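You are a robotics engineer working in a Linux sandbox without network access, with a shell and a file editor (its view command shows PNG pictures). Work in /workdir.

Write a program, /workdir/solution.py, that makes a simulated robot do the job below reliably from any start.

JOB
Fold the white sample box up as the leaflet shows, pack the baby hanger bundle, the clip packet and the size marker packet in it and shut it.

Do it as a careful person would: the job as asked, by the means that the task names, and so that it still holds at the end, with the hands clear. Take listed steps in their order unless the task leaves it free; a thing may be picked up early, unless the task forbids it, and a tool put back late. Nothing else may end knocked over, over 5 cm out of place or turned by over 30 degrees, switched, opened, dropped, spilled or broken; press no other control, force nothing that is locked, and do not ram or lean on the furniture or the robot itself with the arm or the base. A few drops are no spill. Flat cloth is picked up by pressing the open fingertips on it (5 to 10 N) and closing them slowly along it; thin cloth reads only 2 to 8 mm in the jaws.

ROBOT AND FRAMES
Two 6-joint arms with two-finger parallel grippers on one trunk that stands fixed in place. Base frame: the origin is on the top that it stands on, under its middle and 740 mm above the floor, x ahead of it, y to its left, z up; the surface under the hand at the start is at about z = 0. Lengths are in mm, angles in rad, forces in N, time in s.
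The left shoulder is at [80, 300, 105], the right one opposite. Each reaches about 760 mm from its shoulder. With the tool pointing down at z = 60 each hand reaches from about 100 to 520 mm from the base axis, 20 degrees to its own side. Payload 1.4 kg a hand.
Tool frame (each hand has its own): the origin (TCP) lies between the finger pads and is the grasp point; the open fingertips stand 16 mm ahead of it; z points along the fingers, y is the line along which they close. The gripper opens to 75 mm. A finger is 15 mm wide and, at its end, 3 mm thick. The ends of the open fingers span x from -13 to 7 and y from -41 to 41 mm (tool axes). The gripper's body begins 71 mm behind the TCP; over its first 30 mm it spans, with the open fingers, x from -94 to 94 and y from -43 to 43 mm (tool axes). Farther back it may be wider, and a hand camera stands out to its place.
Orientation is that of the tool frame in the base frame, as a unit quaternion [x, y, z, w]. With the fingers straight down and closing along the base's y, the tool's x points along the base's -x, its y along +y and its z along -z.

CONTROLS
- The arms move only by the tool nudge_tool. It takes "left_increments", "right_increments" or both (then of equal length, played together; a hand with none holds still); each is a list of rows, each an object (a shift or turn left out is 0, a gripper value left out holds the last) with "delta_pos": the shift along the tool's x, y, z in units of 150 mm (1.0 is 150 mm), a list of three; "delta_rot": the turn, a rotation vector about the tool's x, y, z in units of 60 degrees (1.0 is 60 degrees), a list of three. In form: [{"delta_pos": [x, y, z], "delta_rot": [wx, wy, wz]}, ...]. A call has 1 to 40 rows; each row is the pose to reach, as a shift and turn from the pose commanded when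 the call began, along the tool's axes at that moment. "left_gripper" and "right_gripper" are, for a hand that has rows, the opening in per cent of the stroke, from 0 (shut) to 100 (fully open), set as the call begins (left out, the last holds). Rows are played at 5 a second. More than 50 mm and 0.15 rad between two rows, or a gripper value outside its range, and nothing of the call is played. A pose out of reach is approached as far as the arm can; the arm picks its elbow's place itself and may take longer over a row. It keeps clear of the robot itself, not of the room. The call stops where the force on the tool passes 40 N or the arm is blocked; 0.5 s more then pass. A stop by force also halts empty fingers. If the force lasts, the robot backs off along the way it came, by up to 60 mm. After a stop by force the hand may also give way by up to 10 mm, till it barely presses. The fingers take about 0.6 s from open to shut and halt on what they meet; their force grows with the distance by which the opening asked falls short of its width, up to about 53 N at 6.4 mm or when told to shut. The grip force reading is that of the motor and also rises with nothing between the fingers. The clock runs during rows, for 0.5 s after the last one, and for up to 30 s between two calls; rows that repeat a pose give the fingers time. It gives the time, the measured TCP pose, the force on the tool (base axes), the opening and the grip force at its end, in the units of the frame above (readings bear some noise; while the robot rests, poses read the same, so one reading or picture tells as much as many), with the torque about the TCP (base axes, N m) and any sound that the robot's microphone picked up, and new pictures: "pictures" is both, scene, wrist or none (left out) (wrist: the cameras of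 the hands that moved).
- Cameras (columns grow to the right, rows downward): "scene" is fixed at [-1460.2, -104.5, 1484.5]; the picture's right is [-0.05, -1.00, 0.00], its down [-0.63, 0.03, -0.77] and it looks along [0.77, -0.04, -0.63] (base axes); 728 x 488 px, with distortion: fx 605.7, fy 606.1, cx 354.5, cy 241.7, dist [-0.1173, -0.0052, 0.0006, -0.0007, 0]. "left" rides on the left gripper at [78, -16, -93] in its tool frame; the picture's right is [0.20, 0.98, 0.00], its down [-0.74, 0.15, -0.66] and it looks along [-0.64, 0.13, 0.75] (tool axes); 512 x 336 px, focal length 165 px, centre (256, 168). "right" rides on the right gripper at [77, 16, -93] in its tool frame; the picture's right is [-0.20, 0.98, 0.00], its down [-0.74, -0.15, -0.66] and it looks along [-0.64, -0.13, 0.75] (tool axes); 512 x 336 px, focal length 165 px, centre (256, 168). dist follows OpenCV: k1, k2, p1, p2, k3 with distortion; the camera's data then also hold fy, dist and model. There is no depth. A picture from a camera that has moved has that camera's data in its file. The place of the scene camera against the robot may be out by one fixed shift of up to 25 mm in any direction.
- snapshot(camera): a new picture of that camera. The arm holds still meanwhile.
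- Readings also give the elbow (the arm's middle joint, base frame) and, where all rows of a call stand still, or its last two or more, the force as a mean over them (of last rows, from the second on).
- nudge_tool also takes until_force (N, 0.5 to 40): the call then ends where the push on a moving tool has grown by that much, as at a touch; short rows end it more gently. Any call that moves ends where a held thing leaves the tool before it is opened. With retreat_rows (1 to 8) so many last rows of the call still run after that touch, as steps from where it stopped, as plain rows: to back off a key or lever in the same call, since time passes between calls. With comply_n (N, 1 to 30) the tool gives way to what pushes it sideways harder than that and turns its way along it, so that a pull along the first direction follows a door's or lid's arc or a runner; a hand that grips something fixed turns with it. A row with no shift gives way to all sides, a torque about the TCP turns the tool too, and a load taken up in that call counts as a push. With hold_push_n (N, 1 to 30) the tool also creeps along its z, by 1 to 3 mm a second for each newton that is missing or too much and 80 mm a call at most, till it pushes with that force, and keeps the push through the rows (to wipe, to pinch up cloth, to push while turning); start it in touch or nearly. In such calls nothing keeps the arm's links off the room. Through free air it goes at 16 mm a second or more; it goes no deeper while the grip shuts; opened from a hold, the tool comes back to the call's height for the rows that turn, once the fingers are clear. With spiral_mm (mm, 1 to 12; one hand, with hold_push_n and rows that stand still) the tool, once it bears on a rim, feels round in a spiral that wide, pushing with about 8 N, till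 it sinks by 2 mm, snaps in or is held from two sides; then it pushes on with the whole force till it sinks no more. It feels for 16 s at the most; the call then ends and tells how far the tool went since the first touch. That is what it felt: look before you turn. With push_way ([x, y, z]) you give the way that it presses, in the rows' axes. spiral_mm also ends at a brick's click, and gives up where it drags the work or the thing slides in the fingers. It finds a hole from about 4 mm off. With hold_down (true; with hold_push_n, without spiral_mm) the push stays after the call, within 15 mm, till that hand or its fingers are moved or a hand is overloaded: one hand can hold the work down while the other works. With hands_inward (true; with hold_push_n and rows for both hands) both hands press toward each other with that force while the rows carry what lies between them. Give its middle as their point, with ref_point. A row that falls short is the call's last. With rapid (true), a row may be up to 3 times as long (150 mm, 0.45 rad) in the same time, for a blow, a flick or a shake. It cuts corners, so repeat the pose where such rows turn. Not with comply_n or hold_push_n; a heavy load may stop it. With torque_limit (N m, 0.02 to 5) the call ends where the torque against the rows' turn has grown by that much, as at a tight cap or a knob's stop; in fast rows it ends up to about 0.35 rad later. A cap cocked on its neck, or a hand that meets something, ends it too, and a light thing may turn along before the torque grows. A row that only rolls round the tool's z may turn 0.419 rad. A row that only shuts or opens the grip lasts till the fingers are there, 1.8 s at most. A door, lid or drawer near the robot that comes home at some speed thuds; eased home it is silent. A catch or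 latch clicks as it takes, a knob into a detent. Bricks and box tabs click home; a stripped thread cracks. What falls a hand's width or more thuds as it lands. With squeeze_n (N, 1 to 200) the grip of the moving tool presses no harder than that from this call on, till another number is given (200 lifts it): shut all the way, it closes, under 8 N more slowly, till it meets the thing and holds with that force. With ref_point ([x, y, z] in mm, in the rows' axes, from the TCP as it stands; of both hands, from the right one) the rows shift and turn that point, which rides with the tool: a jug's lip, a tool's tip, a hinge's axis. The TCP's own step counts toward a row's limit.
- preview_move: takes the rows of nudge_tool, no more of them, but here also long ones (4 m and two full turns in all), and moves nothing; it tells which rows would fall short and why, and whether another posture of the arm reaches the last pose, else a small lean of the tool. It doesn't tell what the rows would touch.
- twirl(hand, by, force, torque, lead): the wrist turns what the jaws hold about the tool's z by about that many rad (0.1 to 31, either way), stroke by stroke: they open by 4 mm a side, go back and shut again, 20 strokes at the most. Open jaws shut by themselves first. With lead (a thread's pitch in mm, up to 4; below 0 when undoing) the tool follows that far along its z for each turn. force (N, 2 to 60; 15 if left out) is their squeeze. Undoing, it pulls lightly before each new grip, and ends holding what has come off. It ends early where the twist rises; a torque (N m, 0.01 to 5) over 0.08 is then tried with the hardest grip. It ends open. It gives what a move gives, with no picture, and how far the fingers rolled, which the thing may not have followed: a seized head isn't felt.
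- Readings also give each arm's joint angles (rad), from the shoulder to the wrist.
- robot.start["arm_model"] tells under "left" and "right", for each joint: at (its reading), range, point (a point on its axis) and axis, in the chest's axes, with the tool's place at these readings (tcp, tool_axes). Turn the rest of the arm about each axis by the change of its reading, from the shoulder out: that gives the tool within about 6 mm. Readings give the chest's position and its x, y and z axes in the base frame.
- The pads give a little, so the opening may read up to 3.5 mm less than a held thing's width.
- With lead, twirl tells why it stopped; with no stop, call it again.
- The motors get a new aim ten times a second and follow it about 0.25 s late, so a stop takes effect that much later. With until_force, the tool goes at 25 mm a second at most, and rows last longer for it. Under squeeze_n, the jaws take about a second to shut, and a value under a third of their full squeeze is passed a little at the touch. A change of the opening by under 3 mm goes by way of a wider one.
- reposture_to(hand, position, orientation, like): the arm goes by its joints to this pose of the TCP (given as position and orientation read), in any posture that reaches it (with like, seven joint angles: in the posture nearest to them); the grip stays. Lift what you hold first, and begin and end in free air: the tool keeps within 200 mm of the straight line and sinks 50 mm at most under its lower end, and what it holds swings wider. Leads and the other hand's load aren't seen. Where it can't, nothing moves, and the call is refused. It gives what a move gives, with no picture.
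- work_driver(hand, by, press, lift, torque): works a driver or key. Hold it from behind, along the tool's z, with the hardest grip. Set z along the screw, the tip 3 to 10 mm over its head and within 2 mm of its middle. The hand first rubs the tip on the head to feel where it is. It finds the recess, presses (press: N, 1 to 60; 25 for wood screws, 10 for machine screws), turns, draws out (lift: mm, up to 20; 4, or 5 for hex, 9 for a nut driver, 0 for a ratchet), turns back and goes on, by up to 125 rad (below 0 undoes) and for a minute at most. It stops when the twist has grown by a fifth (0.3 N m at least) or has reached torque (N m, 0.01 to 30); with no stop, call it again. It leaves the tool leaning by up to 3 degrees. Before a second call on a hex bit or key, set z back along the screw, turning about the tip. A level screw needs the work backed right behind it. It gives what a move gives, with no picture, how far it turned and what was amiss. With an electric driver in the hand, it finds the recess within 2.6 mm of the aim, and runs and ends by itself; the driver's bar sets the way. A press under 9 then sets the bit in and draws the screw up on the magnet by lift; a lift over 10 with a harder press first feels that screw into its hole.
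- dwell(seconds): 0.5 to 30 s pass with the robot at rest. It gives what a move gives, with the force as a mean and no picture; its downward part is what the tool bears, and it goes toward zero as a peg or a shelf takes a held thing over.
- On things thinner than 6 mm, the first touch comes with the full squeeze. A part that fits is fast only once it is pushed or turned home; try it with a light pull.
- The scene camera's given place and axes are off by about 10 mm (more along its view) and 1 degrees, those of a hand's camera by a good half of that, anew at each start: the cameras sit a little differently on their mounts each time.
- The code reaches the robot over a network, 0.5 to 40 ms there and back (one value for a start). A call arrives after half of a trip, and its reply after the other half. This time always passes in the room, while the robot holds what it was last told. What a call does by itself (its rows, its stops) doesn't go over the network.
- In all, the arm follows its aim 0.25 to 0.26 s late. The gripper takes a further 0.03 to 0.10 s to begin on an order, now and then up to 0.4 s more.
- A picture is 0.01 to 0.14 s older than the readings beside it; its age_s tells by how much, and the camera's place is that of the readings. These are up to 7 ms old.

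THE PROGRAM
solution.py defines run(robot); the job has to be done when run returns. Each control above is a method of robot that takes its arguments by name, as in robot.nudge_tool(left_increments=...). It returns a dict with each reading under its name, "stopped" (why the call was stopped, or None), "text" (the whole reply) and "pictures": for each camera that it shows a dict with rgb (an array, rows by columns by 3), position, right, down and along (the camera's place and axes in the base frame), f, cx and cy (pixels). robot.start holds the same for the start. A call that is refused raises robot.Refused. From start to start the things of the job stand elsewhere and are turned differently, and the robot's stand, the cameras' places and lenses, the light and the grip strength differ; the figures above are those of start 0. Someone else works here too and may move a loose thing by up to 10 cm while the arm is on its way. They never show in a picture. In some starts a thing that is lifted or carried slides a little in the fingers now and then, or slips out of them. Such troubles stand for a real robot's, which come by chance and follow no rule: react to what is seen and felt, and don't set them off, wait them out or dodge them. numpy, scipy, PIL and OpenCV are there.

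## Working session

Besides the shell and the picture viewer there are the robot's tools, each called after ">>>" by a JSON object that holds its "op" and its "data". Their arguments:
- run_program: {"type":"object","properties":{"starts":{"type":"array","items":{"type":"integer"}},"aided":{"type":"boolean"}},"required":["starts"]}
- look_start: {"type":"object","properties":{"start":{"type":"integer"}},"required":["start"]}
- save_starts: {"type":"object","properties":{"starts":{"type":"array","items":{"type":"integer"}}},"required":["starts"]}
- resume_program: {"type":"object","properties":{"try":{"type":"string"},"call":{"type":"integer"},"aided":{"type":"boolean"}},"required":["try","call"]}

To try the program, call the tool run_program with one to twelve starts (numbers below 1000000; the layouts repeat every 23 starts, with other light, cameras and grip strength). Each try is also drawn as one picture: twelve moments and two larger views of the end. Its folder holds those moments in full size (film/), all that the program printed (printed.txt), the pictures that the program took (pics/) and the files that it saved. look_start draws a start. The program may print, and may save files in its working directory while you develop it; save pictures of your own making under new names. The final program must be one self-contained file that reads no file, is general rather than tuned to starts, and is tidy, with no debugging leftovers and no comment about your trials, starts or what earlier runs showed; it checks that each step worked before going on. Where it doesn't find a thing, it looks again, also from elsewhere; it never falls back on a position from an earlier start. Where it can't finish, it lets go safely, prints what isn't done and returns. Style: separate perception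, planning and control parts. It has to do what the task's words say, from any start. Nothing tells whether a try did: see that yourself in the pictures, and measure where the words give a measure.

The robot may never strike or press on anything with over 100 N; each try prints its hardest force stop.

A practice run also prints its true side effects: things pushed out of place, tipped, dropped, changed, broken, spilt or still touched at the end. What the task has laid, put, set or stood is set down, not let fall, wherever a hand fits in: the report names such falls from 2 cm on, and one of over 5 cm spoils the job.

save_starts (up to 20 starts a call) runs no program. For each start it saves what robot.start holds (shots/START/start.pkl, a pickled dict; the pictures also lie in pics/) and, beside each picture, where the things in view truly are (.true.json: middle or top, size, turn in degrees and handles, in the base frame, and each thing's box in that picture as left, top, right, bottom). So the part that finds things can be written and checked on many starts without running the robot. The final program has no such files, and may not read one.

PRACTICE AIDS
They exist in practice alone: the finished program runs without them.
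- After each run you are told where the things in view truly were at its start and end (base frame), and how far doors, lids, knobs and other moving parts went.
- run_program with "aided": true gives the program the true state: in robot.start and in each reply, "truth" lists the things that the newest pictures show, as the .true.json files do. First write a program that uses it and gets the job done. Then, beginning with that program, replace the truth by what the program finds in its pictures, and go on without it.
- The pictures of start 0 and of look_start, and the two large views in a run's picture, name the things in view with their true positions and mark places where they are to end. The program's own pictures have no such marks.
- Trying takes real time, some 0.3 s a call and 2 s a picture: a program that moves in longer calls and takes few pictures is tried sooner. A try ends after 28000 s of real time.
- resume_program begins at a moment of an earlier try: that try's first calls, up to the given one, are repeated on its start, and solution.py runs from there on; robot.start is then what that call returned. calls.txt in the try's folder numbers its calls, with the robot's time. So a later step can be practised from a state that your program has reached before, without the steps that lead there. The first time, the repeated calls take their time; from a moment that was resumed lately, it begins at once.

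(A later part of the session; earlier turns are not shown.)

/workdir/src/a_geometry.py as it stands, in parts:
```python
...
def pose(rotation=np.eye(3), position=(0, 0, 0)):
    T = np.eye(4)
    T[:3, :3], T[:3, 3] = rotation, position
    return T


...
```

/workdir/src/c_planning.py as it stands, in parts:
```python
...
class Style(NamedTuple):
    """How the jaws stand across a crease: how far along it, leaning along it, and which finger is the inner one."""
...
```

```bash
cd /workdir && cat src/c_planning.py | sed -n 330,690p
```

```text
def choose_place(world, box, wanted, actions, without=()):
    """Where the box should lie for some actions: where it lies if that will do, else near the wanted place."""
    choices = actions(box.moved(np.eye(4)))

    def cost(place):
        room = box_room(world, box, place, without)
        return sum(choice.best(world, place, alone=True)[0] for choice in choices) + max(0.0, 25 - room) / 5

    steps = [shift(x=20), shift(x=-20), shift(y=25), shift(y=-25), turn(Z, 7), turn(Z, -7)]
    best, least = wanted, cost(wanted)
    for _ in range(4):
        if least < 1.0:
            break
        costs = [cost(best @ step) + 0.3 for step in steps]
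        if min(costs) >= least:
            break
        best, least = best @ steps[np.argmin(costs)], min(costs) - 0.3
    return box.place if cost(box.place) < least + 1.0 else best


def box_route(world, box, goal, without=()):
    """Places along which the box can slide to a goal without meeting anything, bent aside if need be."""
    start, routes = box.place, []
    turning = wrap(yaw_of(goal) - yaw_of(start))
    shares = np.linspace(0, 1, int(max(gap(start, goal)[0] / 50, abs(turning) / 12)) + 3)
    enough = min(12.0, box_room(world, box, start, without), box_room(world, box, goal, without))
    for change in [turning] + [turning - 360 * np.sign(turning)] * int(abs(turning) > 120):
        for bend in (0, -20, 20, -40, 40, -60, 60):
            middles = (start[:3, 3] + shares[:, None] * (goal - start)[:3, 3]
                       + np.minimum(1, 2 * np.sin(np.pi * shares))[:, None] * work_place(0, bend, 0)[:3, 3])
            route = [flat_pose(*middle[:2], yaw_of(start) + change * share) for middle, share in zip(middles, shares)]
            room = min(box_room(world, box, place, without) for place in route)
            routes.append((max(0.0, enough - room) + abs(bend) / 20 + abs(change) / 100, route))
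    return min(routes, key=lambda each: each[0])[1][1:]


# ======================================================================================
# Planning: how the hand meets the box
# ======================================================================================

PALM = np.array([-90.0, 0.0, -71.0])
PRESS = 20.0
LEANS = (-30, -15, 0, 15, 30)
GRIP_PLACES = ({name: (-55, -28, 0, 28, 55) for name in SIDES + ('tuck',)} | {name: (-22, 0, 22) for name in WINGS}
               | {name: (-30, -15, 0, 15, 30) for name in FRONT})


class Style(NamedTuple):
    """How the jaws stand across a crease: how far along it, leaning along it, and which finger is the inner one."""
    along: float
    lean: float
    flip: int

    def tool(self, frame, y, z, tilt=0.0, opening=0.0):
        """The tool with its inner fingertip at (y, z) of a crease frame, tilted inward."""
        return (frame @ shift(self.along, y, z) @ turn(X, tilt) @ shift(y=opening / 2) @ turn(Y, self.lean)
                @ turn(Z, 180 * self.flip) @ DOWN @ shift(*-FINGERTIP))

    def stroking(self, crease, tilt, opening, y=-3.0):
        """The tool with its inner fingertip on the card beside a crease."""
        return self.tool(crease, y, CARD / 2, tilt, opening)

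    def holding(self, crease, angle, radius, lead=0.0):
        """The tool in line with a panel, its fingertips at a distance from the crease."""
        return self.tool(crease @ turn(X, angle - 90), -CARD / 2, radius, lead, CARD)

    def inner(self, opening):
        return FINGERTIP + (0, (1 if self.flip else -1) * opening / 2, 0)

    def pressing(self, force, opening):
        return -force * Z, self.inner(opening)

    def dislike(self):
        return 0.01 * abs(self.lean) + 0.002 * abs(self.along)


def styles(name, leans=LEANS):
    return [Style(*each) for each in itertools.product(GRIP_PLACES[name], leans, (0, 1))]


def reaching(hand, point, pitch, roll=0.0):
    """The tool with its fingertips at a point, pitched outward from the arm's base."""
    bearing = np.degrees(np.arctan2(*(point - ARM_BASE[hand])[1::-1]))
    return shift(*point) @ turn(Z, bearing) @ turn(Y, -pitch) @ turn(Z, roll) @ DOWN @ shift(*-FINGERTIP)


def unrolled(box, name):
    """The box as it is once a fingertip presses by a panel's crease: the narrow wall top then lies flat."""
    if name != 'inner wall':
        return box
    return box.folded({'wall top': 0.0, name: box.angles['wall top'] + box.angles[name]})


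def stroke_choice(box, name):
    """One fingertip presses beside the crease, the other takes the panel's edge, and the hand rolls inward."""
    crease, length = box.crease(name), PANELS[name].length
    touched = FRONT if name in FRONT else (name,)
    return Choice('right', styles(name, (-10, 0, 10) if name in FRONT else LEANS), lambda style: [
        Key(style.stroking(crease, -3, 70), 70, box, touched, style.pressing(PRESS, 70)),
        *[Key(style.stroking(crease, tilt, length, 0), length, box, touched, style.pressing(PRESS, length)) for tilt in (30, 60)],
        Key(style.holding(crease, 90, length + 15), 50, box, touched)], Style.dislike)


SIDE_OVER, SIDE_GRIP = 147.0, 30.0


def side_choice(box, name):
    crease = box.crease(name)
    return Choice('right', styles(name), lambda style: [
        Key(style.holding(crease, 72, 80), 44, box, (name,)), Key(style.holding(crease, 72, SIDE_GRIP), 44, box, (name,)),
        Key(style.holding(crease, SIDE_OVER, SIDE_GRIP, 4), 3, box.folded({name: SIDE_OVER}), (name,))], Style.dislike)


WING_OVER, WING_GRIP, WING_TILT = 162.0, 34.0, 46.0
WING_OPENING = (WING_GRIP * sind(WING_OVER) - 1.5 * cosd(WING_OVER) - 1.5) / sind(WING_TILT) - 3


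def wing_pressed(style, crease):
    """The inner fingertip stands on the lid, and the outer one holds the wing nearly flat above it."""
    y, z = apply(turn(X, WING_OVER), (0, WING_GRIP, -1.5))[1:]
    return style.tool(crease, y - WING_OPENING * cosd(WING_TILT), z - WING_OPENING * sind(WING_TILT), WING_TILT, WING_OPENING)


def wing_choice(box, name):
    crease = box.crease(name)
    return Choice('right', styles(name), lambda style: [
        Key(style.holding(crease, 72, 72), 44, box, (name,)), Key(style.holding(crease, 72, WING_GRIP), 44, box, (name,)),
        Key(wing_pressed(style, crease), WING_OPENING, box, (name,))], Style.dislike)


EAR_OVER = 150.0


class EarWay(NamedTuple):
    """The hand takes an ear from above, askew if the wrist needs that, and turns it as far as end."""
    lean: float
    flip: int
    askew: float
    end: float

    def tool(self, box, name, angle, depth=30.0, askew=0.0):
        crease = box.crease(name)
        up = np.sign(crease[2, 0])
        style = Style(up * (27 - depth), up * self.lean, self.flip)
        slant_outward = style.holding(crease, 0, 30)[:3, 0] @ crease[:3, 1] < 0
        return style.holding(crease, angle, 30 if slant_outward else 46, askew)


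def ear_rest(most):
    return 0.63 * most - 10


def ear_choice(box, name):
    now, touched = box.angles[name], (name, PANELS[name].parent)
    ends = [end for end in (EAR_OVER, 125, 110, 95, 80) if ear_rest(end) > now + 10 or end == EAR_OVER]
    ways = [EarWay(*each) for each in itertools.product((60, 75, 90, 105, 120), (0, 1), (0, 12, 24), ends)]
    return Choice('right', ways, lambda way: [
        Key(way.tool(box, name, now, -12, way.askew), 50, box, touched),
        Key(way.tool(box, name, now, 30, way.askew), 50, box, touched),
        Key(way.tool(box, name, (now + way.askew + way.end) / 2), 3, box, touched),
        Key(way.tool(box, name, way.end + 2), 3, box, touched),
        Key(way.tool(box, name, max(ear_rest(way.end), now + way.askew), -12), 20, box, touched)],
        lambda way: 0.02 * (abs(way.lean - 90) + way.askew + EAR_OVER - way.end) + 0.5 * (way.end < EAR_OVER))


def ears_choices(box, names):
    """An ear may take two grips, so both where it starts and where it is half folded must be in reach."""
    return [ear_choice(each, name) for name in names for each in (box, box.folded({name: 40.0}))]


PIN_SPOTS, PIN_FORCE = [(50, 240), (0, 240), (80, 280), (30, 300), (50, 350)], 24.0


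def pin_choice(box):
    """The left hand presses on the flat lid, so that the box stays where it is."""
    def keys(option):
        tool = reaching('left', apply(box.place, (*option[0], CARD)), option[1])
        return [Key(shift(z=30) @ tool, 0, box), Key(tool, 0, box, (), (-PIN_FORCE * Z, FINGERTIP))]
    return Choice('left', itertools.product(PIN_SPOTS, (0, 15, 25, 35)), keys,
                  lambda option: 0.005 * option[1] + 0.1 * PIN_SPOTS.index(option[0]))


def break_choice(box):
    """As a stroke, for the front wall: the outer finger takes it behind the upright inner wall."""
    crease = box.crease('front wall')
    return Choice('right', styles('front wall', (-10, 0, 10)), lambda style: [
        Key(style.tool(crease, 30, 70, 0, 75), 75, box, FRONT),
        *[Key(style.stroking(crease, tilt, width), width, box, FRONT, style.pressing(PRESS + 1, width))
          for tilt, width in ((0, 75), (25, 68), (42, 68))]],
        Style.dislike)


def holding_front(style, box, front, total, radius=24.0):
    """The tool on the inner wall, with the front wall at one angle and the inner wall's slope at another."""
    crease = box.folded({'front wall': front}).crease('inner wall')
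    return style.holding(crease, total - front - box.angles['wall top'], radius)


def front_raising(box):
    return np.linspace((box.angles['front wall'], max(95.0, sum(box.angles[name] for name in FRONT))), (90, 142), 6)


def front_choice(box):
    steps = front_raising(box)
    return Choice('right', styles('front wall', (-10, 0, 10)), lambda style: [
        Key(holding_front(style, box, *steps[0], 62), 55, box, FRONT),
        *[Key(holding_front(style, box, *step), 3, box, FRONT) for step in steps[::2]],
        Key(holding_front(style, box, *steps[-1]), 3, box, FRONT),
        Key(holding_front(style, box, 48, 112, 62), 24, box, FRONT)], Style.dislike)


ROLL_OPENING = 50.0


def rolling_tools(style, box):
    """The inner fingertip pushes the inner wall over; the first pose is just short of it."""
    crease, angles = box.crease('front wall'), np.array([box.angles[name] for name in FRONT])
    steps = [(*angles, 17, 0, 18)]
    steps += [(front, angles[1] + k / 2, min(angles[2] + 4 * k, 78), 17 + k, -k, 1.5)
              for k, front in enumerate(np.linspace(angles[0], 90, 6)[1:], 1)]
    steps += [(90, 12, 78, 25, -5, 1.5), (90, 13, 93, 28, -5, 1.5), (90, 15, 105, 31, -5, 1.5)]
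    tools = []
    for *state, along, tilt, off in steps:
        point = apply(inverse(crease) @ box.folded(dict(zip(FRONT, state))).panel('inner wall'), (0, along, -off))
        tools.append(style.tool(crease, point[1] + 3 * max(0.0, sind(sum(state))), point[2], tilt, ROLL_OPENING))
    return tools


def straddling(style, box, opening, height, palm=0.0):
    """The outer finger against the front wall; with palm = 1 the hand leans so that its body meets the wall's top."""
    side = -1 if style.flip else 1
    leaned = Style(-side * 35 * palm, style.lean + palm * (side * 24 - style.lean), style.flip)
    return leaned.tool(box.crease('front wall'), 1.5 - opening, height, 0, opening)


def roll_choice(box):
    return Choice('right', [Style(0, lean, flip) for lean in (-10, 0, 10) for flip in (0, 1)], lambda style: [
        *[Key(tool, ROLL_OPENING, box, FRONT) for tool in rolling_tools(style, box)[::4]],
        Key(straddling(style, box, 10, 27), 10, box, FRONT),
        Key(straddling(style, box, 10, 18, 1), 10, box, FRONT + FRONT_EARS + SIDES, (-32 * Z, PALM))], Style.dislike)


def sides_choices(box):
    upright = box.folded(dict.fromkeys(SIDES, 86.0))
    return ([stroke_choice(box, name) for name in SIDES if box.angles[name] < 45]
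            + [side_choice(upright, name) for name in SIDES])


def front_choices(box):
    """The actions that make the front of the box, each with the box as it will be by then."""
    creased = box.folded({'inner wall': 60.0, 'wall top': 8.0})
    eared = creased.folded(dict.fromkeys(FRONT_EARS, 84.0))
    return [stroke_choice(box, 'inner wall'), *ears_choices(creased, FRONT_EARS), break_choice(eared),
            front_choice(eared.folded({'front wall': 20.0})), roll_choice(eared.folded({'front wall': 47.0}))]


def wall_tool(style, box, name, radius=34.0):
    if name == 'front wall':
        return style.tool(box.crease(name), -8.3, radius, 0, 10)
    return style.holding(box.crease(name), max(box.angles[name], 72.0), radius)


def wall_choice(box, name, later):
    """The hand takes a wall and follows it through later states of the box."""
    touched = FRONT + FRONT_EARS if name == 'front wall' else (name,)
    return Choice('right', styles(name, (-45, *LEANS, 45)), lambda style: [
        Key(wall_tool(style, box, name, 78), 36, box, touched),
        *[Key(wall_tool(style, each, name, radius), 24, each, touched) for each in [box] + later for radius in (34, 70)]],
        Style.dislike)


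def plan_carry(world, box, route):
    """The wall, the style and the part of a route through which one grip can slide the box."""
    plans = []
    for name in SIDES:
        if box.angles[name] > 45:
            choice = wall_choice(box, name, [box.moved(place) for place in route])
            costs = np.maximum.accumulate(choice.key_costs(world), 1)[:, 4::2] + choice.dislikes[:, None]
            costs += 3.0 * np.arange(len(route))[::-1] ** 0.5
            option, last = np.unravel_index(costs.argmin(), costs.shape)
            plans.append((costs.min(), name, choice.options[option], route[:last + 1]))
    if not plans or min(plans)[0] >= 1000:
        raise Failure('no wall of the box can be gripped')
    return min(plans)[1:]


TIP_ANGLE = 88.0


def tip_choice(box):
    return wall_choice(box, 'front wall', [box.tipped(TIP_ANGLE / 2), box.tipped(TIP_ANGLE)])


# ======================================================================================
# Planning: the things to pack
# ======================================================================================

PACKED = {'baby hanger bundle': [flat_pose(0, 21, 0)],
          'clip packet': [flat_pose(56, -27, yaw) for yaw in (90, -90)],
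          'size marker packet': [flat_pose(-56, -27, yaw) for yaw in (90, -90)]}
HOVER = 80.0


def item_tool(style, name, place, height=2.5):
    return style.tool(place @ shift(y=ITEMS[name].grip_y), 0, height)


def item_opening(name):
    return min(STROKE, ITEMS[name].width + 28)


def transfer_choice(world, hand, name, start, targets, dislikes=None):
    """The hand takes a thing at one place and sets it down at one of the targets, with the same grip."""
    dislikes = np.zeros(len(targets)) if dislikes is None else dislikes
    grips = [Style(0, lean, flip) for lean in (-38, -25, -12, 0, 12, 25) for flip in (0, 1)]
    grips = [style._replace(lean=-style.lean) if style.flip else style for style in grips]
    width = ITEMS[name].width
    return Choice(hand, itertools.product(grips, range(len(targets))), lambda option: [
        Key(item_tool(option[0], name, place, height), opening, world.box)
        for place, opening in ((start, item_opening(name)), (targets[option[1]], width + 10))
        for height in (HOVER, 2.5)], lambda option: option[0].dislike() + dislikes[option[1]])


def parking_places(world, sights, name, boxes, centre):
    """A spot for a thing, in several turns: on bare table, in the right hand's reach, and clear of the other
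    things and of the given boxes, each with its margin."""
    radius = np.linalg.norm(outline_points(ITEMS[name].shape)[:, :2], axis=1).max()
    disc = np.array([(r * cosd(a), r * sind(a), 1.0) for r in (radius / 2, radius) for a in range(0, 360, 30)])
    middles = centre[:3, 3] + np.array([(x, y, 0) for x in range(-240, 241, 15) for y in range(-240, 241, 15)])
    points = middles[:, None] + disc
    room = np.min([world.ground_room(points, [name]) - 25, leaflet_distance(points, world.leaflet).min(1) - 50]
                  + [sphere_distance(points, base_spheres(hand)).min(1) - 80 for hand in HANDS]
                  + [box_distance(points, box).min(1) - margin for box, margin in boxes], 0)
    costs = (np.linalg.norm(middles - centre[:3, 3], axis=1) / 100 + np.maximum(0, 15 - room) / 5
             + np.maximum(0, np.linalg.norm((middles - ARM_BASE['right'])[:, :2], axis=1) - 430) / 20
             + 4 * (1 - table_share(sights, points * (1, 1, 0))))
    return [flat_pose(*middles[costs.argmin(), :2], yaw) for yaw in range(0, 360, 30)]


def drag_choice(world, hand, name):
    """The shut fingers press on a thing that is too far to be gripped and draw it nearer."""
    start, points = world.items[name], world.item_points(name)
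    top = apply(start, (0, ITEMS[name].grip_y, ITEM_HEIGHT))
    inward = unit((ARM_BASE[hand] - top) * (1, 1, 0))
    ways = [length * apply(turn(Z, angle), inward) for length in (40, 80, 120, 160, 200) for angle in (0, 20, -20, 40, -40)]

    def dislike(option):
        swept = points + np.linspace(0.3, 1, 5)[:, None, None] * option[0]
        room = min(world.ground_room(swept, [name]).min(), box_distance(swept, world.box).min())
        left = np.linalg.norm((top + option[0] - ARM_BASE[hand])[:2])
        return 1000 * (room < 10) + max(0.0, 50 - room) / 15 + max(0.0, left - 470) / 25 + 0.01 * (option[1] + abs(option[2]))

    return Choice(hand, itertools.product(ways, (15, 30, 42, 55, 65), (0, 80, -80)), lambda option: [
        Key(reaching(hand, top + step, *option[1:]), 0, world.box) for step in (45 * Z, 0 * Z, option[0])], dislike)
```

```bash
cd /workdir && awk '$1>=166&&$1<=440' runs/058_start12/full.txt | grep -v ' read \|travel\|choice\|back_off' | cut -c1-150 | sed 's/ (the readings.*//' | awk '$1>=225'
```

```text
227   r:take_panel:2067 tip[120 5 25] e[-1 3 -5]1d F[5 -2 0] g44.2 
228   r:pinch:1958 tip[119 3 27] e[-1 0 -3]1d F[5 -2 0] g1.9  rs=70
229   r:bend_side:2082 tip[91 5 17] e[-1 -2 -1]2d F[0 2 13] g4.3 (502 -85 46) rs=143 rfe=-10 rbe=-10
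231   r:bend_side:2085 tip[112 5 31] e[7 -1 -1]2d F[-4 3 -2] g2.1 (503 -70 48) t1 rs=87 rfe=-14 rbe=-14
232   r:leave_panel:2073 tip[112 5 31] e[0 1 -1]1d F[-3 3 -1] g24.0 (500 -77 47) rs=85
233   r:leave_panel:2074 tip[118 0 87] e[2 -4 -1]1d F[-1 0 -2] g24.0 
241 == 3 crease the inner wall t412
241  > stroke inner wall 60
245   r:lift_edge:2013 tip[28 -188 3] e[-2 0 2]1d F[-1 7 4] g67.9 
246   r:lift_edge:2016 tip[27 -188 1] e[-2 0 0]1d F[-3 10 20] g67.2 
247   r:lift_edge:2016 tip[28 -187 1] e[-2 0 -1]1d F[0 -2 21] g67.5 
248   r:lift_edge:2023 tip[30 -183 1] e[-1 -1 -1]0d F[0 -4 21] g59.1 (501 -78 47)
249   r:lift_edge:2024 tip[29 -174 12] e[-1 5 -3]2d F[-2 -2 18] g58.5 (500 -77 47) wt=12 iw=17
250   r:lift_edge:2026 tip[30 -178 17] e[0 1 1]1d F[-2 -2 7] g58.5 
251   r:lift_edge:2027 tip[28 -186 20] e[-2 0 1]1d F[-1 8 4] g74.8 (502 -77 47) wt=-0 iw=2
252   r:stroke:2040 tip[29 -191 6] e[1 -6 3]2d F[-1 5 4] g74.8 (507 -75 47)
253   r:stroke:2042 tip[28 -190 3] e[0 -6 0]1d F[0 0 20] g74.8 
254   r:stroke:2043 tip[30 -182 3] e[2 -5 0]2d F[-1 -3 20] g59.1 
255   r:stroke:2046 tip[30 -166 6] e[1 7 -6]2d F[-1 -2 19] g38.5 (507 -76 47) iw=4
256   r:stroke:2049 tip[30 -152 5] e[1 9 -11]3d F[1 -2 10] g12.5 (509 -76 47)
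257   r:stroke:2049 tip[29 -150 4] e[0 0 0]0d F[-1 -1 0] g1.2 
257 trying again, as a move was stopped in row 4 (right hand): the arm was blocked (hand on something outside); the commanded pose is now the measured
264  > stroke inner wall 60
268   r:lift_edge:2013 tip[16 -185 3] e[0 -1 1]0d F[0 5 6] g68.7 
269   r:lift_edge:2016 tip[14 -185 1] e[-2 -1 -1]0d F[0 3 22] g68.1 
270   r:lift_edge:2016 tip[15 -185 1] e[-1 -1 -1]0d F[0 0 20] g68.1 
271   r:lift_edge:2016 tip[15 -185 1] e[-1 -1 -1]0d F[1 -5 21] g68.8 
272   r:lift_edge:2023 tip[17 -181 1] e[0 -1 -1]0d F[0 -3 21] g61.8  wt=1
273   r:lift_edge:2024 tip[17 -174 13] e[0 3 -2]1d F[-1 -3 18] g57.9  wt=12 iw=22
274   r:lift_edge:2026 tip[17 -177 17] e[1 -1 1]1d F[-1 -2 7] g57.9 
275   r:lift_edge:2027 tip[15 -190 21] e[-2 -4 2]1d F[-1 5 2] g75.2 (505 -77 47) wt=-0 iw=6
276   r:stroke:2040 tip[16 -196 5] e[0 -6 2]2d F[-1 5 4] g75.2 
277   r:stroke:2042 tip[15 -195 2] e[-2 -6 -1]1d F[0 3 21] g74.9 
278   r:stroke:2043 tip[17 -185 2] e[1 -4 -1]1d F[1 -2 21] g54.6 
279   r:stroke:2046 tip[16 -177 9] e[0 2 -4]1d F[-1 -5 19] g53.2  wt=4 iw=22
280   r:stroke:2049 tip[16 -173 19] e[0 2 -2]1d F[1 -4 12] g52.5 (505 -76 47) wt=9 iw=36
281   r:stroke:2049 tip[19 -169 31] e[0 0 0]0d F[-1 -1 0] g44.1 (505 -76 46) iw=57
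281 trying again, as a move was stopped in row 4 (right hand): the arm was blocked (hand on something outside); the commanded pose is now the measured
288  > stroke inner wall 60
292   r:stroke:2040 tip[29 -180 3] e[-4 5 0]1d F[1 -6 11] g72.1 
293   r:stroke:2042 tip[28 -177 0] e[-5 7 -3]2d F[1 -3 24] g72.0 
294   r:stroke:2043 tip[31 -177 3] e[-3 -5 0]2d F[-2 1 16] g58.6 (503 -76 46) iw=27
295   r:stroke:2049 tip[30 -172 9] e[-4 9 -4]2d F[-1 -3 19] g52.1 (503 -75 46) wt=3 iw=44
296   r:stroke:2049 tip[31 -169 18] e[-3 6 -2]1d F[-1 -4 10] g45.6 (500 -76 46) wt=6 iw=62
297   r:stroke:2049 tip[31 -159 23] e[-3 7 0]1d F[-2 3 14] g39.3  iw=87
299   r:stroke:2052 tip[31 -158 29] e[-2 5 5]1d F[-3 3 8] g33.3 (505 -75 46) wt=5 iw=93
300   r:stroke:2057 tip[31 -165 29] e[-3 5 -2]1d F[0 0 -4] g56.7 (497 -75 46) wt=0 iw=50
301   r:stroke:2058 tip[36 -192 79] e[2 -11 1]3d F[-1 6 -2] g56.7 
306  > stroke inner wall 60
310   r:stroke:2040 tip[25 -177 4] e[-5 4 1]2d F[0 -5 9] g56.0 
311   r:stroke:2042 tip[24 -175 0] e[-6 6 -3]2d F[-1 -3 24] g55.7 
312   r:stroke:2043 tip[24 -162 2] e[-6 4 -1]1d F[-1 0 20] g28.7 (498 -75 46) wt=4 iw=64
313   r:stroke:2049 tip[23 -152 3] e[-7 18 -5]4d F[-3 0 20] g4.8 (496 -75 46) wt=7 iw=97
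314   r:stroke:2055 tip[23 -158 5] e[-3 -5 2]2d F[-2 7 4] g2.6 (499 -71 46) wt=1 iw=78
315   r:stroke:2057 tip[27 -170 7] e[1 -1 4]1d F[-1 8 -1] g26.5 (495 -71 46) iw=52
316   r:stroke:2058 tip[29 -171 75] e[0 -2 -2]1d F[1 -8 2] g26.5 (489 -73 46)
321 == 4 fold the front ears in t534
326  > pin
328   l:pin:1998 tip[56 248 9] e[0 0 0]0d F[0 0 0] g0.1 
328 trying again, as a move was stopped in row 3 (left hand): the force on the tool passed its limit at 40 N
333  > pin
334   l:pin:1999 tip[57 252 4] e[1 4 -5]1d F[1 1 18] g0.1 
334  > bend_ear right front ear
338   r:bend_ear:2104 tip[122 -115 29] e[0 1 1]0d F[0 0 2] g39.6 
339   r:bend_ear:2105 tip[120 -118 29] e[0 -1 2]1d F[2 0 6] g1.9 (489 -72 46)
340   r:bend_ear:2106 tip[83 -91 33] e[0 1 2]1d F[1 -1 1] g1.9  rfe=82
341   r:bend_ear:2110 tip[93 -111 32] e[0 -1 2]2d F[0 -1 0] g1.9  rfe=42
342   r:bend_ear:2111 tip[96 -112 32] e[2 -1 2]1d F[1 -1 1] g20.1  rfe=40
343   r:bend_ear:2112 tip[101 -114 72] e[3 -3 -3]1d F[-2 2 -2] g20.1 
348  > pin
348  > bend_ear right front ear
352   r:bend_ear:2104 tip[87 -121 32] e[2 2 1]1d F[1 0 2] g40.0 
353   r:bend_ear:2105 tip[86 -121 32] e[1 2 1]1d F[-1 4 4] g2.0 
354   r:bend_ear:2106 tip[92 -52 32] e[-1 -5 2]4d F[2 -7 4] g2.3  rfe=146
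356   r:bend_ear:2110 tip[71 -91 33] e[2 1 2]2d F[-2 4 0] g2.2  rfe=86
357   r:bend_ear:2111 tip[71 -92 33] e[3 0 1]1d F[-3 6 -1] g20.0 
358   r:bend_ear:2112 tip[76 -95 72] e[4 -2 -5]1d F[0 -1 -2] g20.0 
363  > pin
363  > bend_ear left front ear
367   r:bend_ear:2104 tip[-119 -116 29] e[-1 2 1]0d F[0 -1 2] g40.0 
368   r:bend_ear:2105 tip[-119 -119 29] e[-1 0 1]0d F[-1 -1 5] g2.0 
369   r:bend_ear:2106 tip[-86 -79 30] e[-2 -1 1]1d F[2 -3 1] g2.0  ls=89 lfe=111 rfe=85
370   r:bend_ear:2110 tip[-89 -103 30] e[-2 1 2]1d F[0 5 -1] g2.0  lfe=61
371   r:bend_ear:2111 tip[-89 -102 30] e[-2 2 1]1d F[-1 6 0] g20.0  ls=88 lfe=56
372   r:bend_ear:2112 tip[-88 -107 71] e[0 -3 -4]1d F[1 1 -2] g20.0 
377  > pin
377  > bend_ear left front ear
381   r:bend_ear:2104 tip[-76 -111 30] e[-1 3 0]1d F[-1 0 1] g52.3 
382   r:bend_ear:2105 tip[-73 -106 30] e[-2 -1 0]1d F[-3 -5 2] g2.2  bw=-2 l=1 lfe=68
383   r:bend_ear:2106 tip[-91 -55 30] e[2 -7 1]5d F[2 -7 2] g2.3  bw=0 l=0 ls=86 lfe=145
385   r:bend_ear:2110 tip[-71 -94 32] e[-2 0 1]1d F[-2 4 0] g2.1  lfe=85
386   r:bend_ear:2111 tip[-71 -94 32] e[-2 -1 1]1d F[-1 4 0] g19.9 
387   r:bend_ear:2112 tip[-73 -98 77] e[-2 -5 0]1d F[1 0 -3] g19.9 
392 == 5 fold the front wall up t668
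392  > pin
392  > break_front
396   r:break_front:2120 tip[14 -133 13] e[-1 1 1]1d F[0 -6 2] g74.7  fw=-1 wt=-3 iw=28
397   r:break_front:2121 tip[14 -129 7] e[-1 -7 4]1d F[-1 -6 5] g74.8  wt=-4 iw=19
398   r:break_front:2123 tip[13 -131 3] e[-2 -8 0]2d F[0 -3 21] g74.8  fw=0 iw=13
399   r:break_front:2124 tip[13 -120 2] e[-1 0 -1]1d F[0 1 20] g50.5  wt=0 iw=32
400   r:break_front:2127 tip[14 -104 5] e[-1 10 -6]2d F[-2 0 19] g24.3 
401   r:break_front:2130 tip[12 -107 7] e[-2 7 -4]1d F[0 0 1] g0.0 
402   r:break_front:2131 tip[14 -127 18] e[0 -2 1]1d F[0 4 -2] g74.7 
403   r:break_front:2132 tip[15 -153 101] e[0 -1 1]1d F[-1 7 -2] g74.7 
408  > pin
408  > break_front
412   r:break_front:2120 tip[31 -137 11] e[0 -4 -1]1d F[1 -7 2] g74.7  fw=-1 wt=-3 iw=20
413   r:break_front:2121 tip[31 -133 6] e[0 -10 3]2d F[0 -6 4] g74.6  fw=0 iw=14
414   r:break_front:2123 tip[30 -134 4] e[-1 -12 1]3d F[-1 -3 20] g74.6 
415   r:break_front:2124 tip[30 -122 2] e[-1 -2 -1]1d F[-3 -1 21] g49.4  wt=-1 iw=30
416   r:break_front:2127 tip[30 -101 4] e[-1 11 -7]2d F[-2 1 22] g13.7 
417   r:break_front:2130 tip[29 -98 4] e[-2 14 -7]3d F[-1 3 4] g0.3 
418   r:break_front:2131 tip[34 -128 17] e[2 -4 0]1d F[-1 4 -1] g74.8 
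419   r:break_front:2132 tip[36 -161 104] e[4 -10 4]3d F[0 6 -3] g74.8 
424  > pin
424  > break_front
428   r:break_front:2120 tip[29 -132 11] e[-3 2 0]1d F[0 -6 3] g74.8  wt=-2 iw=23
429   r:break_front:2121 tip[30 -128 6] e[-2 -6 3]1d F[-1 -7 5] g75.0  fw=-1 iw=15
430   r:break_front:2123 tip[28 -129 3] e[-3 -7 0]2d F[0 -4 21] g75.1  fw=0 wt=-4 iw=12
431   r:break_front:2124 tip[29 -119 2] e[-3 1 -1]1d F[-1 0 19] g53.0  wt=0 iw=29
432   r:break_front:2127 tip[28 -105 6] e[-4 9 -6]2d F[-1 -1 20] g32.2 
433   r:break_front:2130 tip[28 -99 6] e[-3 15 -6]3d F[0 0 1] g5.2 
434   r:break_front:2131 tip[32 -126 18] e[1 -2 1]0d F[0 3 -1] g75.1 
435   r:break_front:2132 tip[33 -157 104] e[1 -5 4]2d F[0 6 -2] g75.1 
440 FAIL step 5 Failure('3 tries did not do it') [('fold_front_wall', 2394), ('fold', 2311), ('until', 2306)]
440 Traceback (most recent call last):
440 sim 732 real 875 cpu 85 mem 243
```

```bash
cd /workdir && cat > lg.sh <<'E'
#!/bin/sh
# usage: lg.sh run from to
awk -v a=$2 -v b=$3 '$1>=a&&$1<=b' /workdir/runs/$1/full.txt | grep -v ' read \|travel\|back_off\|> pin' | sed 's/ (the readings.*//; s/; the commanded pose.*//; s/Style(along=/S(/; s/lean=//; s/flip=//' | cut -c1-${4:-140}
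E
chmod +x lg.sh; ./lg.sh 058_start8 74 180; ./lg.sh 058_start20 280 322
```

```text
74  leaflet (537 256 -42) (541 253 -43)
74    spot baby hanger bundle True (3 310 -34) err(-1.3 -3.8 0.5)
74    spot clip packet True (229 406 23) err(1.1 -6.8 -0.8)
74    spot size marker packet True (884 19 92) err(3.6 -4.8 0.7)
74 == 1 make room for the box t128
74  > rest left
74 == 2 fold the sides up t128
74    choice 0.4 S(-28, 0, 1)
74    choice 0.5 S(28, 0, 0)
74  > stroke left side 60
74    choice 0.4 S(-28, 0, 1)
78   r:lift_edge:2013 tip[-148 -25 2] e[-4 2 0]1d F[0 0 6] g70.1 
79   r:lift_edge:2016 tip[-149 -25 0] e[-6 2 -1]1d F[1 -1 23] g70.2 
80   r:lift_edge:2016 tip[-149 -25 0] e[-5 2 -1]2d F[2 -1 24] g70.2 
81   r:lift_edge:2016 tip[-150 -25 0] e[-5 2 -1]2d F[2 -1 24] g70.2 
82   r:lift_edge:2023 tip[-144 -27 1] e[0 0 0]0d F[0 0 4] g61.6 (466 -86 28)
82 trying again, as a move was stopped in row 5 (right hand): the force on the tool passed its limit at 40 N
89  > stroke left side 60
89    choice 0.4 S(-28, 0, 1)
93   r:lift_edge:2013 tip[-148 -25 2] e[-4 2 0]1d F[0 -1 8] g69.9 
94   r:lift_edge:2016 tip[-149 -25 0] e[-5 2 -1]1d F[0 0 21] g69.9 
95   r:lift_edge:2016 tip[-149 -26 0] e[-5 2 -1]2d F[-1 2 24] g69.9 
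96   r:lift_edge:2016 tip[-149 -26 0] e[-5 2 0]2d F[2 -1 24] g69.9 
97   r:lift_edge:2023 tip[-141 -27 2] e[0 0 0]0d F[0 0 5] g58.3 (465 -89 28)
97 trying again, as a move was stopped in row 6 (right hand): the force on the tool passed its limit at 40 N
104  > stroke left side 60
104    choice 0.4 S(-28, 0, 1)
108   r:lift_edge:2013 tip[-148 -24 1] e[-3 3 0]1d F[1 0 8] g70.1 
109   r:lift_edge:2016 tip[-149 -24 0] e[-4 3 -1]2d F[1 -1 23] g70.1 
110   r:lift_edge:2016 tip[-149 -24 0] e[-5 3 -1]2d F[2 -1 24] g70.2 
111   r:lift_edge:2016 tip[-149 -24 0] e[-4 3 -1]2d F[2 -1 24] g70.2 
112   r:lift_edge:2023 tip[-141 -24 0] e[-7 3 0]2d F[-1 0 24] g56.9 (464 -91 29)
113   r:lift_edge:2024 tip[-136 -24 14] e[-4 3 -2]1d F[-4 2 18] g53.9 (465 -90 29) ls=29
114   r:lift_edge:2026 tip[-137 -29 15] e[-4 -2 0]1d F[-3 2 1] g43.1 (465 -89 29) ls=10
115   r:lift_edge:2027 tip[-147 -30 22] e[-4 -2 3]2d F[3 -4 0] g74.6 (465 -86 29)
116   r:stroke:2040 tip[-151 -30 4] e[-5 -2 1]2d F[0 -4 6] g74.5 
117   r:stroke:2042 tip[-152 -31 3] e[-6 -2 0]2d F[0 -3 20] g74.8 
118   r:stroke:2043 tip[-140 -30 2] e[-3 -2 -1]1d F[-1 -1 18] g55.8 (465 -87 29)
119   r:stroke:2046 tip[-136 -30 11] e[-1 -3 -2]0d F[-4 2 19] g55.0  ls=30
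120   r:stroke:2049 tip[-129 -31 16] e[2 -3 -5]1d F[-4 2 17] g47.1  ls=13
121   r:stroke:2049 tip[-114 -30 7] e[7 -3 -17]3d F[-4 2 16] g14.2 (465 -88 29)
123   r:stroke:2052 tip[-112 -30 5] e[8 -4 -19]5d F[-3 1 0] g0.0 
124   r:stroke:2057 tip[-114 -29 16] e[1 -1 -1]1d F[-4 2 0] g23.8 (465 -85 29)
125   r:stroke:2058 tip[-119 -29 79] e[-3 -2 -1]2d F[1 -1 -3] g23.8 
130  > stroke left side 60
130    choice 0.4 S(-28, 0, 1)
134   r:stroke:2040 tip[-150 -26 3] e[-3 4 0]1d F[1 -1 8] g74.7 
135   r:stroke:2042 tip[-151 -26 2] e[-4 4 -1]1d F[0 0 23] g74.7 
136   r:stroke:2043 tip[-140 -26 2] e[-2 4 -1]1d F[-2 1 22] g56.6 (465 -87 29)
137   r:stroke:2046 tip[-137 -26 11] e[-1 3 -2]1d F[-2 2 17] g54.0  ls=34
138   r:stroke:2049 tip[-131 -27 17] e[0 2 -4]2d F[-3 1 18] g51.0  ls=22 lbe=-1
139   r:stroke:2049 tip[-116 -27 9] e[6 2 -16]4d F[-4 4 15] g21.2 (466 -87 29) ls=14
141   r:stroke:2052 tip[-113 -31 6] e[9 -3 -20]5d F[-1 1 0] g0.0 (467 -88 29)
142   r:stroke:2057 tip[-113 -29 16] e[0 -2 -1]2d F[-4 2 1] g23.9 (467 -87 29)
143   r:stroke:2058 tip[-118 -28 80] e[-2 0 0]2d F[1 1 -2] g23.9 
148  > stroke left side 60
148    choice 0.4 S(-28, 0, 1)
152   r:stroke:2040 tip[-151 -25 3] e[-3 4 1]1d F[0 0 8] g75.1 
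153   r:stroke:2042 tip[-152 -24 2] e[-4 5 -1]2d F[-2 -2 24] g74.7 
154   r:stroke:2043 tip[-141 -25 2] e[-3 4 -1]1d F[-3 0 23] g54.5 (467 -89 29) ls=12
155   r:stroke:2046 tip[-137 -25 11] e[-1 4 -1]1d F[-3 3 17] g53.8  ls=32
156   r:stroke:2049 tip[-130 -26 17] e[2 3 -4]2d F[-2 1 20] g50.7  ls=19
157   r:stroke:2049 tip[-130 -24 18] e[0 0 0]0d F[1 0 1] g39.6 (468 -89 29) ls=15
157 trying again, as a move was stopped in row 1 (right hand): the held thing left the tool
164  > stroke left side 60
164    choice 0.4 S(-28, 0, 1)
168   r:stroke:2040 tip[-149 -27 3] e[-3 3 0]1d F[1 -1 6] g74.4 
169   r:stroke:2042 tip[-149 -26 2] e[-3 3 -1]1d F[0 0 22] g74.3 
170   r:stroke:2043 tip[-139 -26 1] e[-2 3 -2]1d F[-1 0 22] g57.4 (468 -88 29)
171   r:stroke:2046 tip[-137 -27 11] e[-1 2 -2]1d F[-3 3 17] g53.8 (468 -87 29) ls=35
172   r:stroke:2049 tip[-131 -27 18] e[0 2 -2]3d F[-8 2 18] g54.5  ls=43 lbe=-4
173   r:stroke:2049 tip[-129 -27 21] e[0 0 0]0d F[3 -2 -1] g38.6  ls=17 lbe=-1
173 trying again, as a move was stopped in row 4 (right hand): the held thing left the tool
180 FAIL step 2 Failure('6 tries did not do it') [('fold_sides', 2371), ('lift', 2364), ('fold', 2311), ('until', 2306)]
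180 Traceback (most recent call last):
180 sim 281 real 361 cpu 47 mem 243
280   r:lift_edge:2023 tip[-5 -184 0] e[-3 -2 -2]2d F[-1 -3 20] g57.0 (508 -98 61)
281   r:lift_edge:2024 tip[-7 -175 12] e[-5 4 -3]2d F[0 -1 18] g56.2  wt=10 iw=18
282   r:lift_edge:2026 tip[-5 -178 15] e[-3 3 -1]1d F[0 0 1] g43.7 (507 -98 61) wt=-1 iw=3
283   r:lift_edge:2027 tip[-4 -191 20] e[-2 -1 1]1d F[0 7 1] g74.6 (506 -98 61)
284   r:stroke:2040 tip[-4 -195 6] e[-2 -12 3]3d F[-1 8 2] g74.6 (516 -96 61)
285   r:stroke:2042 tip[-5 -196 2] e[-3 -12 -1]2d F[-1 -1 18] g74.6 
286   r:stroke:2043 tip[-5 -182 2] e[-2 -8 -1]2d F[-1 -1 16] g46.1 (516 -95 61)
287   r:stroke:2046 tip[-7 -163 4] e[-4 6 -9]2d F[-1 -1 16] g16.6 (519 -94 61)
288   r:stroke:2049 tip[-6 -152 0] e[-3 2 -9]2d F[0 -5 9] g0.0 (516 -96 61)
289   r:stroke:2055 tip[-3 -157 4] e[-1 -14 1]3d F[0 5 2] g0.0 (520 -94 61)
290   r:stroke:2057 tip[-2 -149 7] e[0 -7 3]2d F[0 10 -1] g23.9 (531 -92 61)
291   r:stroke:2058 tip[-3 -139 74] e[0 -3 -4]1d F[-1 -8 2] g23.9 (531 -91 61)
296  > stroke inner wall 60
296    choice 1.0 S(0, 0, 0)
300   r:lift_edge:2013 tip[-4 -188 3] e[-5 1 2]1d F[0 12 3] g68.3 
301   r:lift_edge:2016 tip[-6 -189 0] e[-6 0 -2]1d F[-1 12 18] g68.1 
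302   r:lift_edge:2016 tip[-6 -189 0] e[-6 0 -2]1d F[-2 0 20] g68.2 
303   r:lift_edge:2016 tip[-6 -189 0] e[-6 0 -2]1d F[-2 -5 21] g69.0 
304   r:lift_edge:2023 tip[-6 -184 0] e[-6 1 -2]1d F[-1 1 19] g58.0 
305   r:lift_edge:2024 tip[-6 -176 13] e[-6 5 -3]2d F[-1 -1 19] g57.0  wt=10 iw=20
306   r:lift_edge:2026 tip[-4 -182 19] e[-5 -1 4]1d F[-1 1 7] g45.5  iw=21
307   r:lift_edge:2027 tip[-3 -189 20] e[-4 0 2]1d F[0 8 3] g75.0  wt=-0 iw=5
308   r:stroke:2040 tip[-6 -195 5] e[-2 -11 2]3d F[-1 5 3] g74.9 (539 -87 62)
309   r:stroke:2042 tip[-7 -195 2] e[-3 -11 -1]2d F[-1 2 19] g74.9 
310   r:stroke:2043 tip[-7 -186 2] e[-3 -10 -1]2d F[0 3 15] g52.8 
311   r:stroke:2046 tip[-8 -178 9] e[-4 -5 -4]1d F[-1 -3 19] g51.8  wt=3 iw=20
312   r:stroke:2049 tip[-7 -166 11] e[-3 2 -9]2d F[0 -3 9] g33.7  wt=-1 iw=9
313   r:stroke:2049 tip[-8 -152 -1] e[-3 4 -18]3d F[1 -1 9] g0.0 (540 -87 62)
314   r:stroke:2055 tip[-5 -163 7] e[1 -34 5]9d F[-1 7 7] g0.0 (559 -79 62)
314 trying again, as the right hand cannot reach where it is needed
316   !! right hand out of reach, approached as far as the arm can: row 1 (row 1: joint 4 at its end (1 is at the shoulder); short by 0.0 mm
322  > stroke inner wall 60
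322    choice 2000.0 S(0, 0, 0)
322 trying again, as the right hand cannot reach where it is needed
```

```bash
cd /workdir && grep -n "def " exp/lib.py | head -60; sed -n 262,312p exp/lib.py
```

```text
2:    def __init__(s,along,lean,flip): s.along,s.lean,s.flip=along,lean,flip
3:    def __repr__(s): return f'(s{s.along} l{s.lean} f{s.flip})'
4:    def tool(s,frame,y,z,tilt=0,opening=0):
7:    def inner(s,opening): return FINGERTIP+(0,(1 if s.flip else -1)*opening/2,0)
8:    def holding(s,crease,angle,r,lead=0): return s.tool(crease@turn(X,angle-90),-1.5,r,lead,3)
10:    def setup(s,k=12,prev=None,at=-1):
14:    def resume(s,prev,call,at=None):
25:    def see(s): s.w.box=s.box();return s.w.box
26:    def other(s,h):
28:    def rate(s,h,keys,other=True):
37:    def choose(s,h,styles,keys,other=True,pen=lambda st:abs(st.lean)*.01+abs(st.along)*.002):
43:    def travel(s,h,T,opening=None,**kw):
47:    def lift_flap(s,h,name,st,C,L,inset=9,tops=(66,55,55,55,55),creep=0,S=9,S2=22):
68:    def pin(s,h,points,force=20):
70:        def T(o):
75:    def fold_flap(s,h,name,over,alongs=(-55,-30,0,30,55),r=24,hold=4):
88:    def carry(s,h,place,speed=70):
92:    def let_go(s,h,by=55,opening=20):
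94:def uv(u,v,yaw): return turn(Z,-43)@flat_pose(u,v,yaw+43)
95:def fold_ear(s,h,name,now=0,hold=10,top=148):
97:    def T(o,ang,depth=30,twist=0):
109:def prebend(s,h):
117:def front_wall(s,h,r=24):
119:    def held(st,c1,a,r=r):
131:def roll_over(s,h,op=50):
133:    def T(o,c1,c2,c3,d,k,off=1.5):
147:def break_front(s,h,top=50,L=63):
164:def wall_tool(b,name,st,r=34):
167:def shove(s,h,place,extra=None,walls=('left side','right side'),release=True):
169:    def keys(o):
179:def fold_wing(s,h,name,over=162,r=34,tilt=46):
181:    def planted(st,a,g):
195:def fold_tuck(s,h,name='tuck'):
204:def stroke(s,h,name,st,top,S=12,inset=5,P=26):
217:def raise_flap(s,h,name,goal,tops,alongs,extra=lambda st:[]):
227:def fold_wing(s,h,name,over=162,r=34,tilt=46):
229:    def planted(st,a,g):
239:def stroke(s,h,name,st,top,S=12,inset=5,P=22):
257:def stroke(s,h,name,st,top,S=20,P=23):
279:def stroke(s,h,name,st,top,S=17,P=21):
299:def tilted(b,a): return Box(b.place@turn(X,-a,(0,91.5,1.5)),b.angles|{'back wall':a})
300:def pointing(place,p,pitch,yaw,roll):
302:def lid_state(b,a): return b.folded({'back wall':min(a,90),'lid':max(a-90,0)})
303:def push_lid(s):
305:    def T(o,a,off=1.5):
311:    def go(angles,F):
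320:def both(s,moves,hold=1):
327:def best(s,h,options,keys):
329:def close_a(s):
335:    def TL(o,a,off=1.5):
340:    def go(angles,F):
349:def close_b(s):
351:    def TR(o,a,th,tilt,off=1.5,dy=0):
    for k in range(4):
        s.move(h,T(t,op,-5),push=(-Z*14,st.inner(op)),hold=1)
        F=C[:3,:3].T@A.force;M=C[:3,:3].T@s.reply[h+'_moment']*1000;cop=(M[0]-16*F[1])/F[2]/(op/2+1.5);print('   t0 %.1f cop %.2f Fz %.0f'%(t,cop,F[2]))
        if not flat or cop>-.6: break
        t-=.9
    push=(-Z*P,st.inner(w))
    if now<15:
        s.move(h,T(t,w),opening=w-5.5,squeeze_n=S,push=(-Z*14,st.inner(w)),hold=4);s.tell('pinch',h)
        s.move(h,[T(t,w)]*2+[T(2,w),T(8,w),T(20,w)],spin=25,push=push);s.tell('lift',h);t=20
    else: s.move(h,T(t,w-8),opening=0,squeeze_n=S,push=push,hold=4);s.tell('pinch',h)
    while t<top and A.opening>12:
        t=min(top,t+20);s.move(h,T(t,A.opening+2),spin=25,push=push,opening=0);s.tell('roll',h)
    if A.opening>12: s.wait(2)
    else: t=-12;s.move(h,T(t,3),spin=35,push=(-Z*6,FINGERTIP));s.tell('back',h)
    op=min(75,A.opening+24)
    s.move(h,T(t,op,-3,5),opening=op,squeeze_n=200,hold=1);s.move(h,[T(t*.7,op,-5,25),T(0,op,-8,L+12)]);s.tell('out',h)
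Job.stroke=stroke
def stroke(s,h,name,st,top,S=17,P=21):
    b=s.see();C=b.crease(name);L=PANELS[name].length;A=s.arms[h];now=b.angles[name];flat=now<6
    op=min(75,L*cosd(now)+(12 if flat else 20));t=-2.7 if flat else 0;w=L*cosd(now)
    T=lambda t,w,y=-3,z=1.5:st.tool(C,y,z,t,w);last=0
    s.travel(h,shift(z=15+L*sind(now))@T(t,op),op,squeeze_n=200);s.move(h,T(t,op),speed=50)
    for k in range(6):
        s.move(h,T(t,op),push=(-Z*P,st.inner(op)),hold=1)
        F=C[:3,:3].T@A.force;M=C[:3,:3].T@s.reply[h+'_moment']*1000;cop=(M[0]-16*F[1])/F[2]/(op/2+1.5);print('   t0 %.1f cop %.2f Fz %.0f'%(t,cop,F[2]))
        if not flat or -.7<cop<.55 or last*cop<0: break
        t+=.7*np.sign(cop);last=cop
    push=(-Z*P,st.inner(w))
    s.move(h,T(t,w+2 if now<15 else w-8),opening=0,squeeze_n=S,push=push,hold=4);s.tell('pinch',h)
    if now<15: s.move(h,[T(2,w+2),T(8,w+2),T(20,w+2)],spin=25,push=push);s.tell('lift',h);t=20
    while t<top and A.opening>12:
        t=min(top,t+20);s.move(h,T(t,A.opening+2,-1),spin=25,push=push,opening=0);s.tell('roll',h)
    if A.opening>12: s.wait(2)
    else: t=-12;s.move(h,T(t,3),spin=35,push=(-Z*6,FINGERTIP));s.tell('back',h)
    op=min(75,A.opening+24)
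    s.move(h,T(t,op,-3,5),opening=op,squeeze_n=200,hold=1);s.move(h,[T(t*.7,op,-5,25),T(0,op,-8,L+12)]);s.tell('out',h)
Job.stroke=stroke
def tilted(b,a): return Box(b.place@turn(X,-a,(0,91.5,1.5)),b.angles|{'back wall':a})
def pointing(place,p,pitch,yaw,roll):
    return pose(place[:3,:3],p)@turn(Z,yaw)@turn(X,pitch-90)@turn(Z,roll-90)@DOWN@shift(*-FINGERTIP)
def lid_state(b,a): return b.folded({'back wall':min(a,90),'lid':max(a-90,0)})
def push_lid(s):
    b=s.see();a0=b.angles['back wall'];h='left';A=s.arms[h];P=b.place
    def T(o,a,off=1.5):
        x,yaw,roll,s0,s1,p0,p1=o;k=np.clip((a-a0)/(160-a0),0,1);bb=lid_state(b,a)
        return pointing(P,apply(bb.panel('lid'),(x,np.interp(a,(a0,90),(s0,s1)),-off)),p0+(p1-p0)*k**1.5,yaw,roll)
    keys=lambda o:[(T(o,a0,22),0,b)]+[(T(o,a),0,lid_state(b,a),['lid','tuck']) for a in (a0,50,70,90,115,140,157)]
    o=s.choose(h,[(x,y,r,s0,s1,p0,p1) for x in (0,30) for y in (0,-10) for r in (-90,90) for s0,s1 in ((130,130),(110,110),(140,115)) for p0 in (0,8) for p1 in (20,30)],keys,pen=lambda o:o[0]*.005+(o[3]!=o[4])*.3)
    s.travel(h,T(o,a0,22),0,squeeze_n=200);s.tell('behind',h);F=np.zeros(3)
    def go(angles,F):
        for a in angles:
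```

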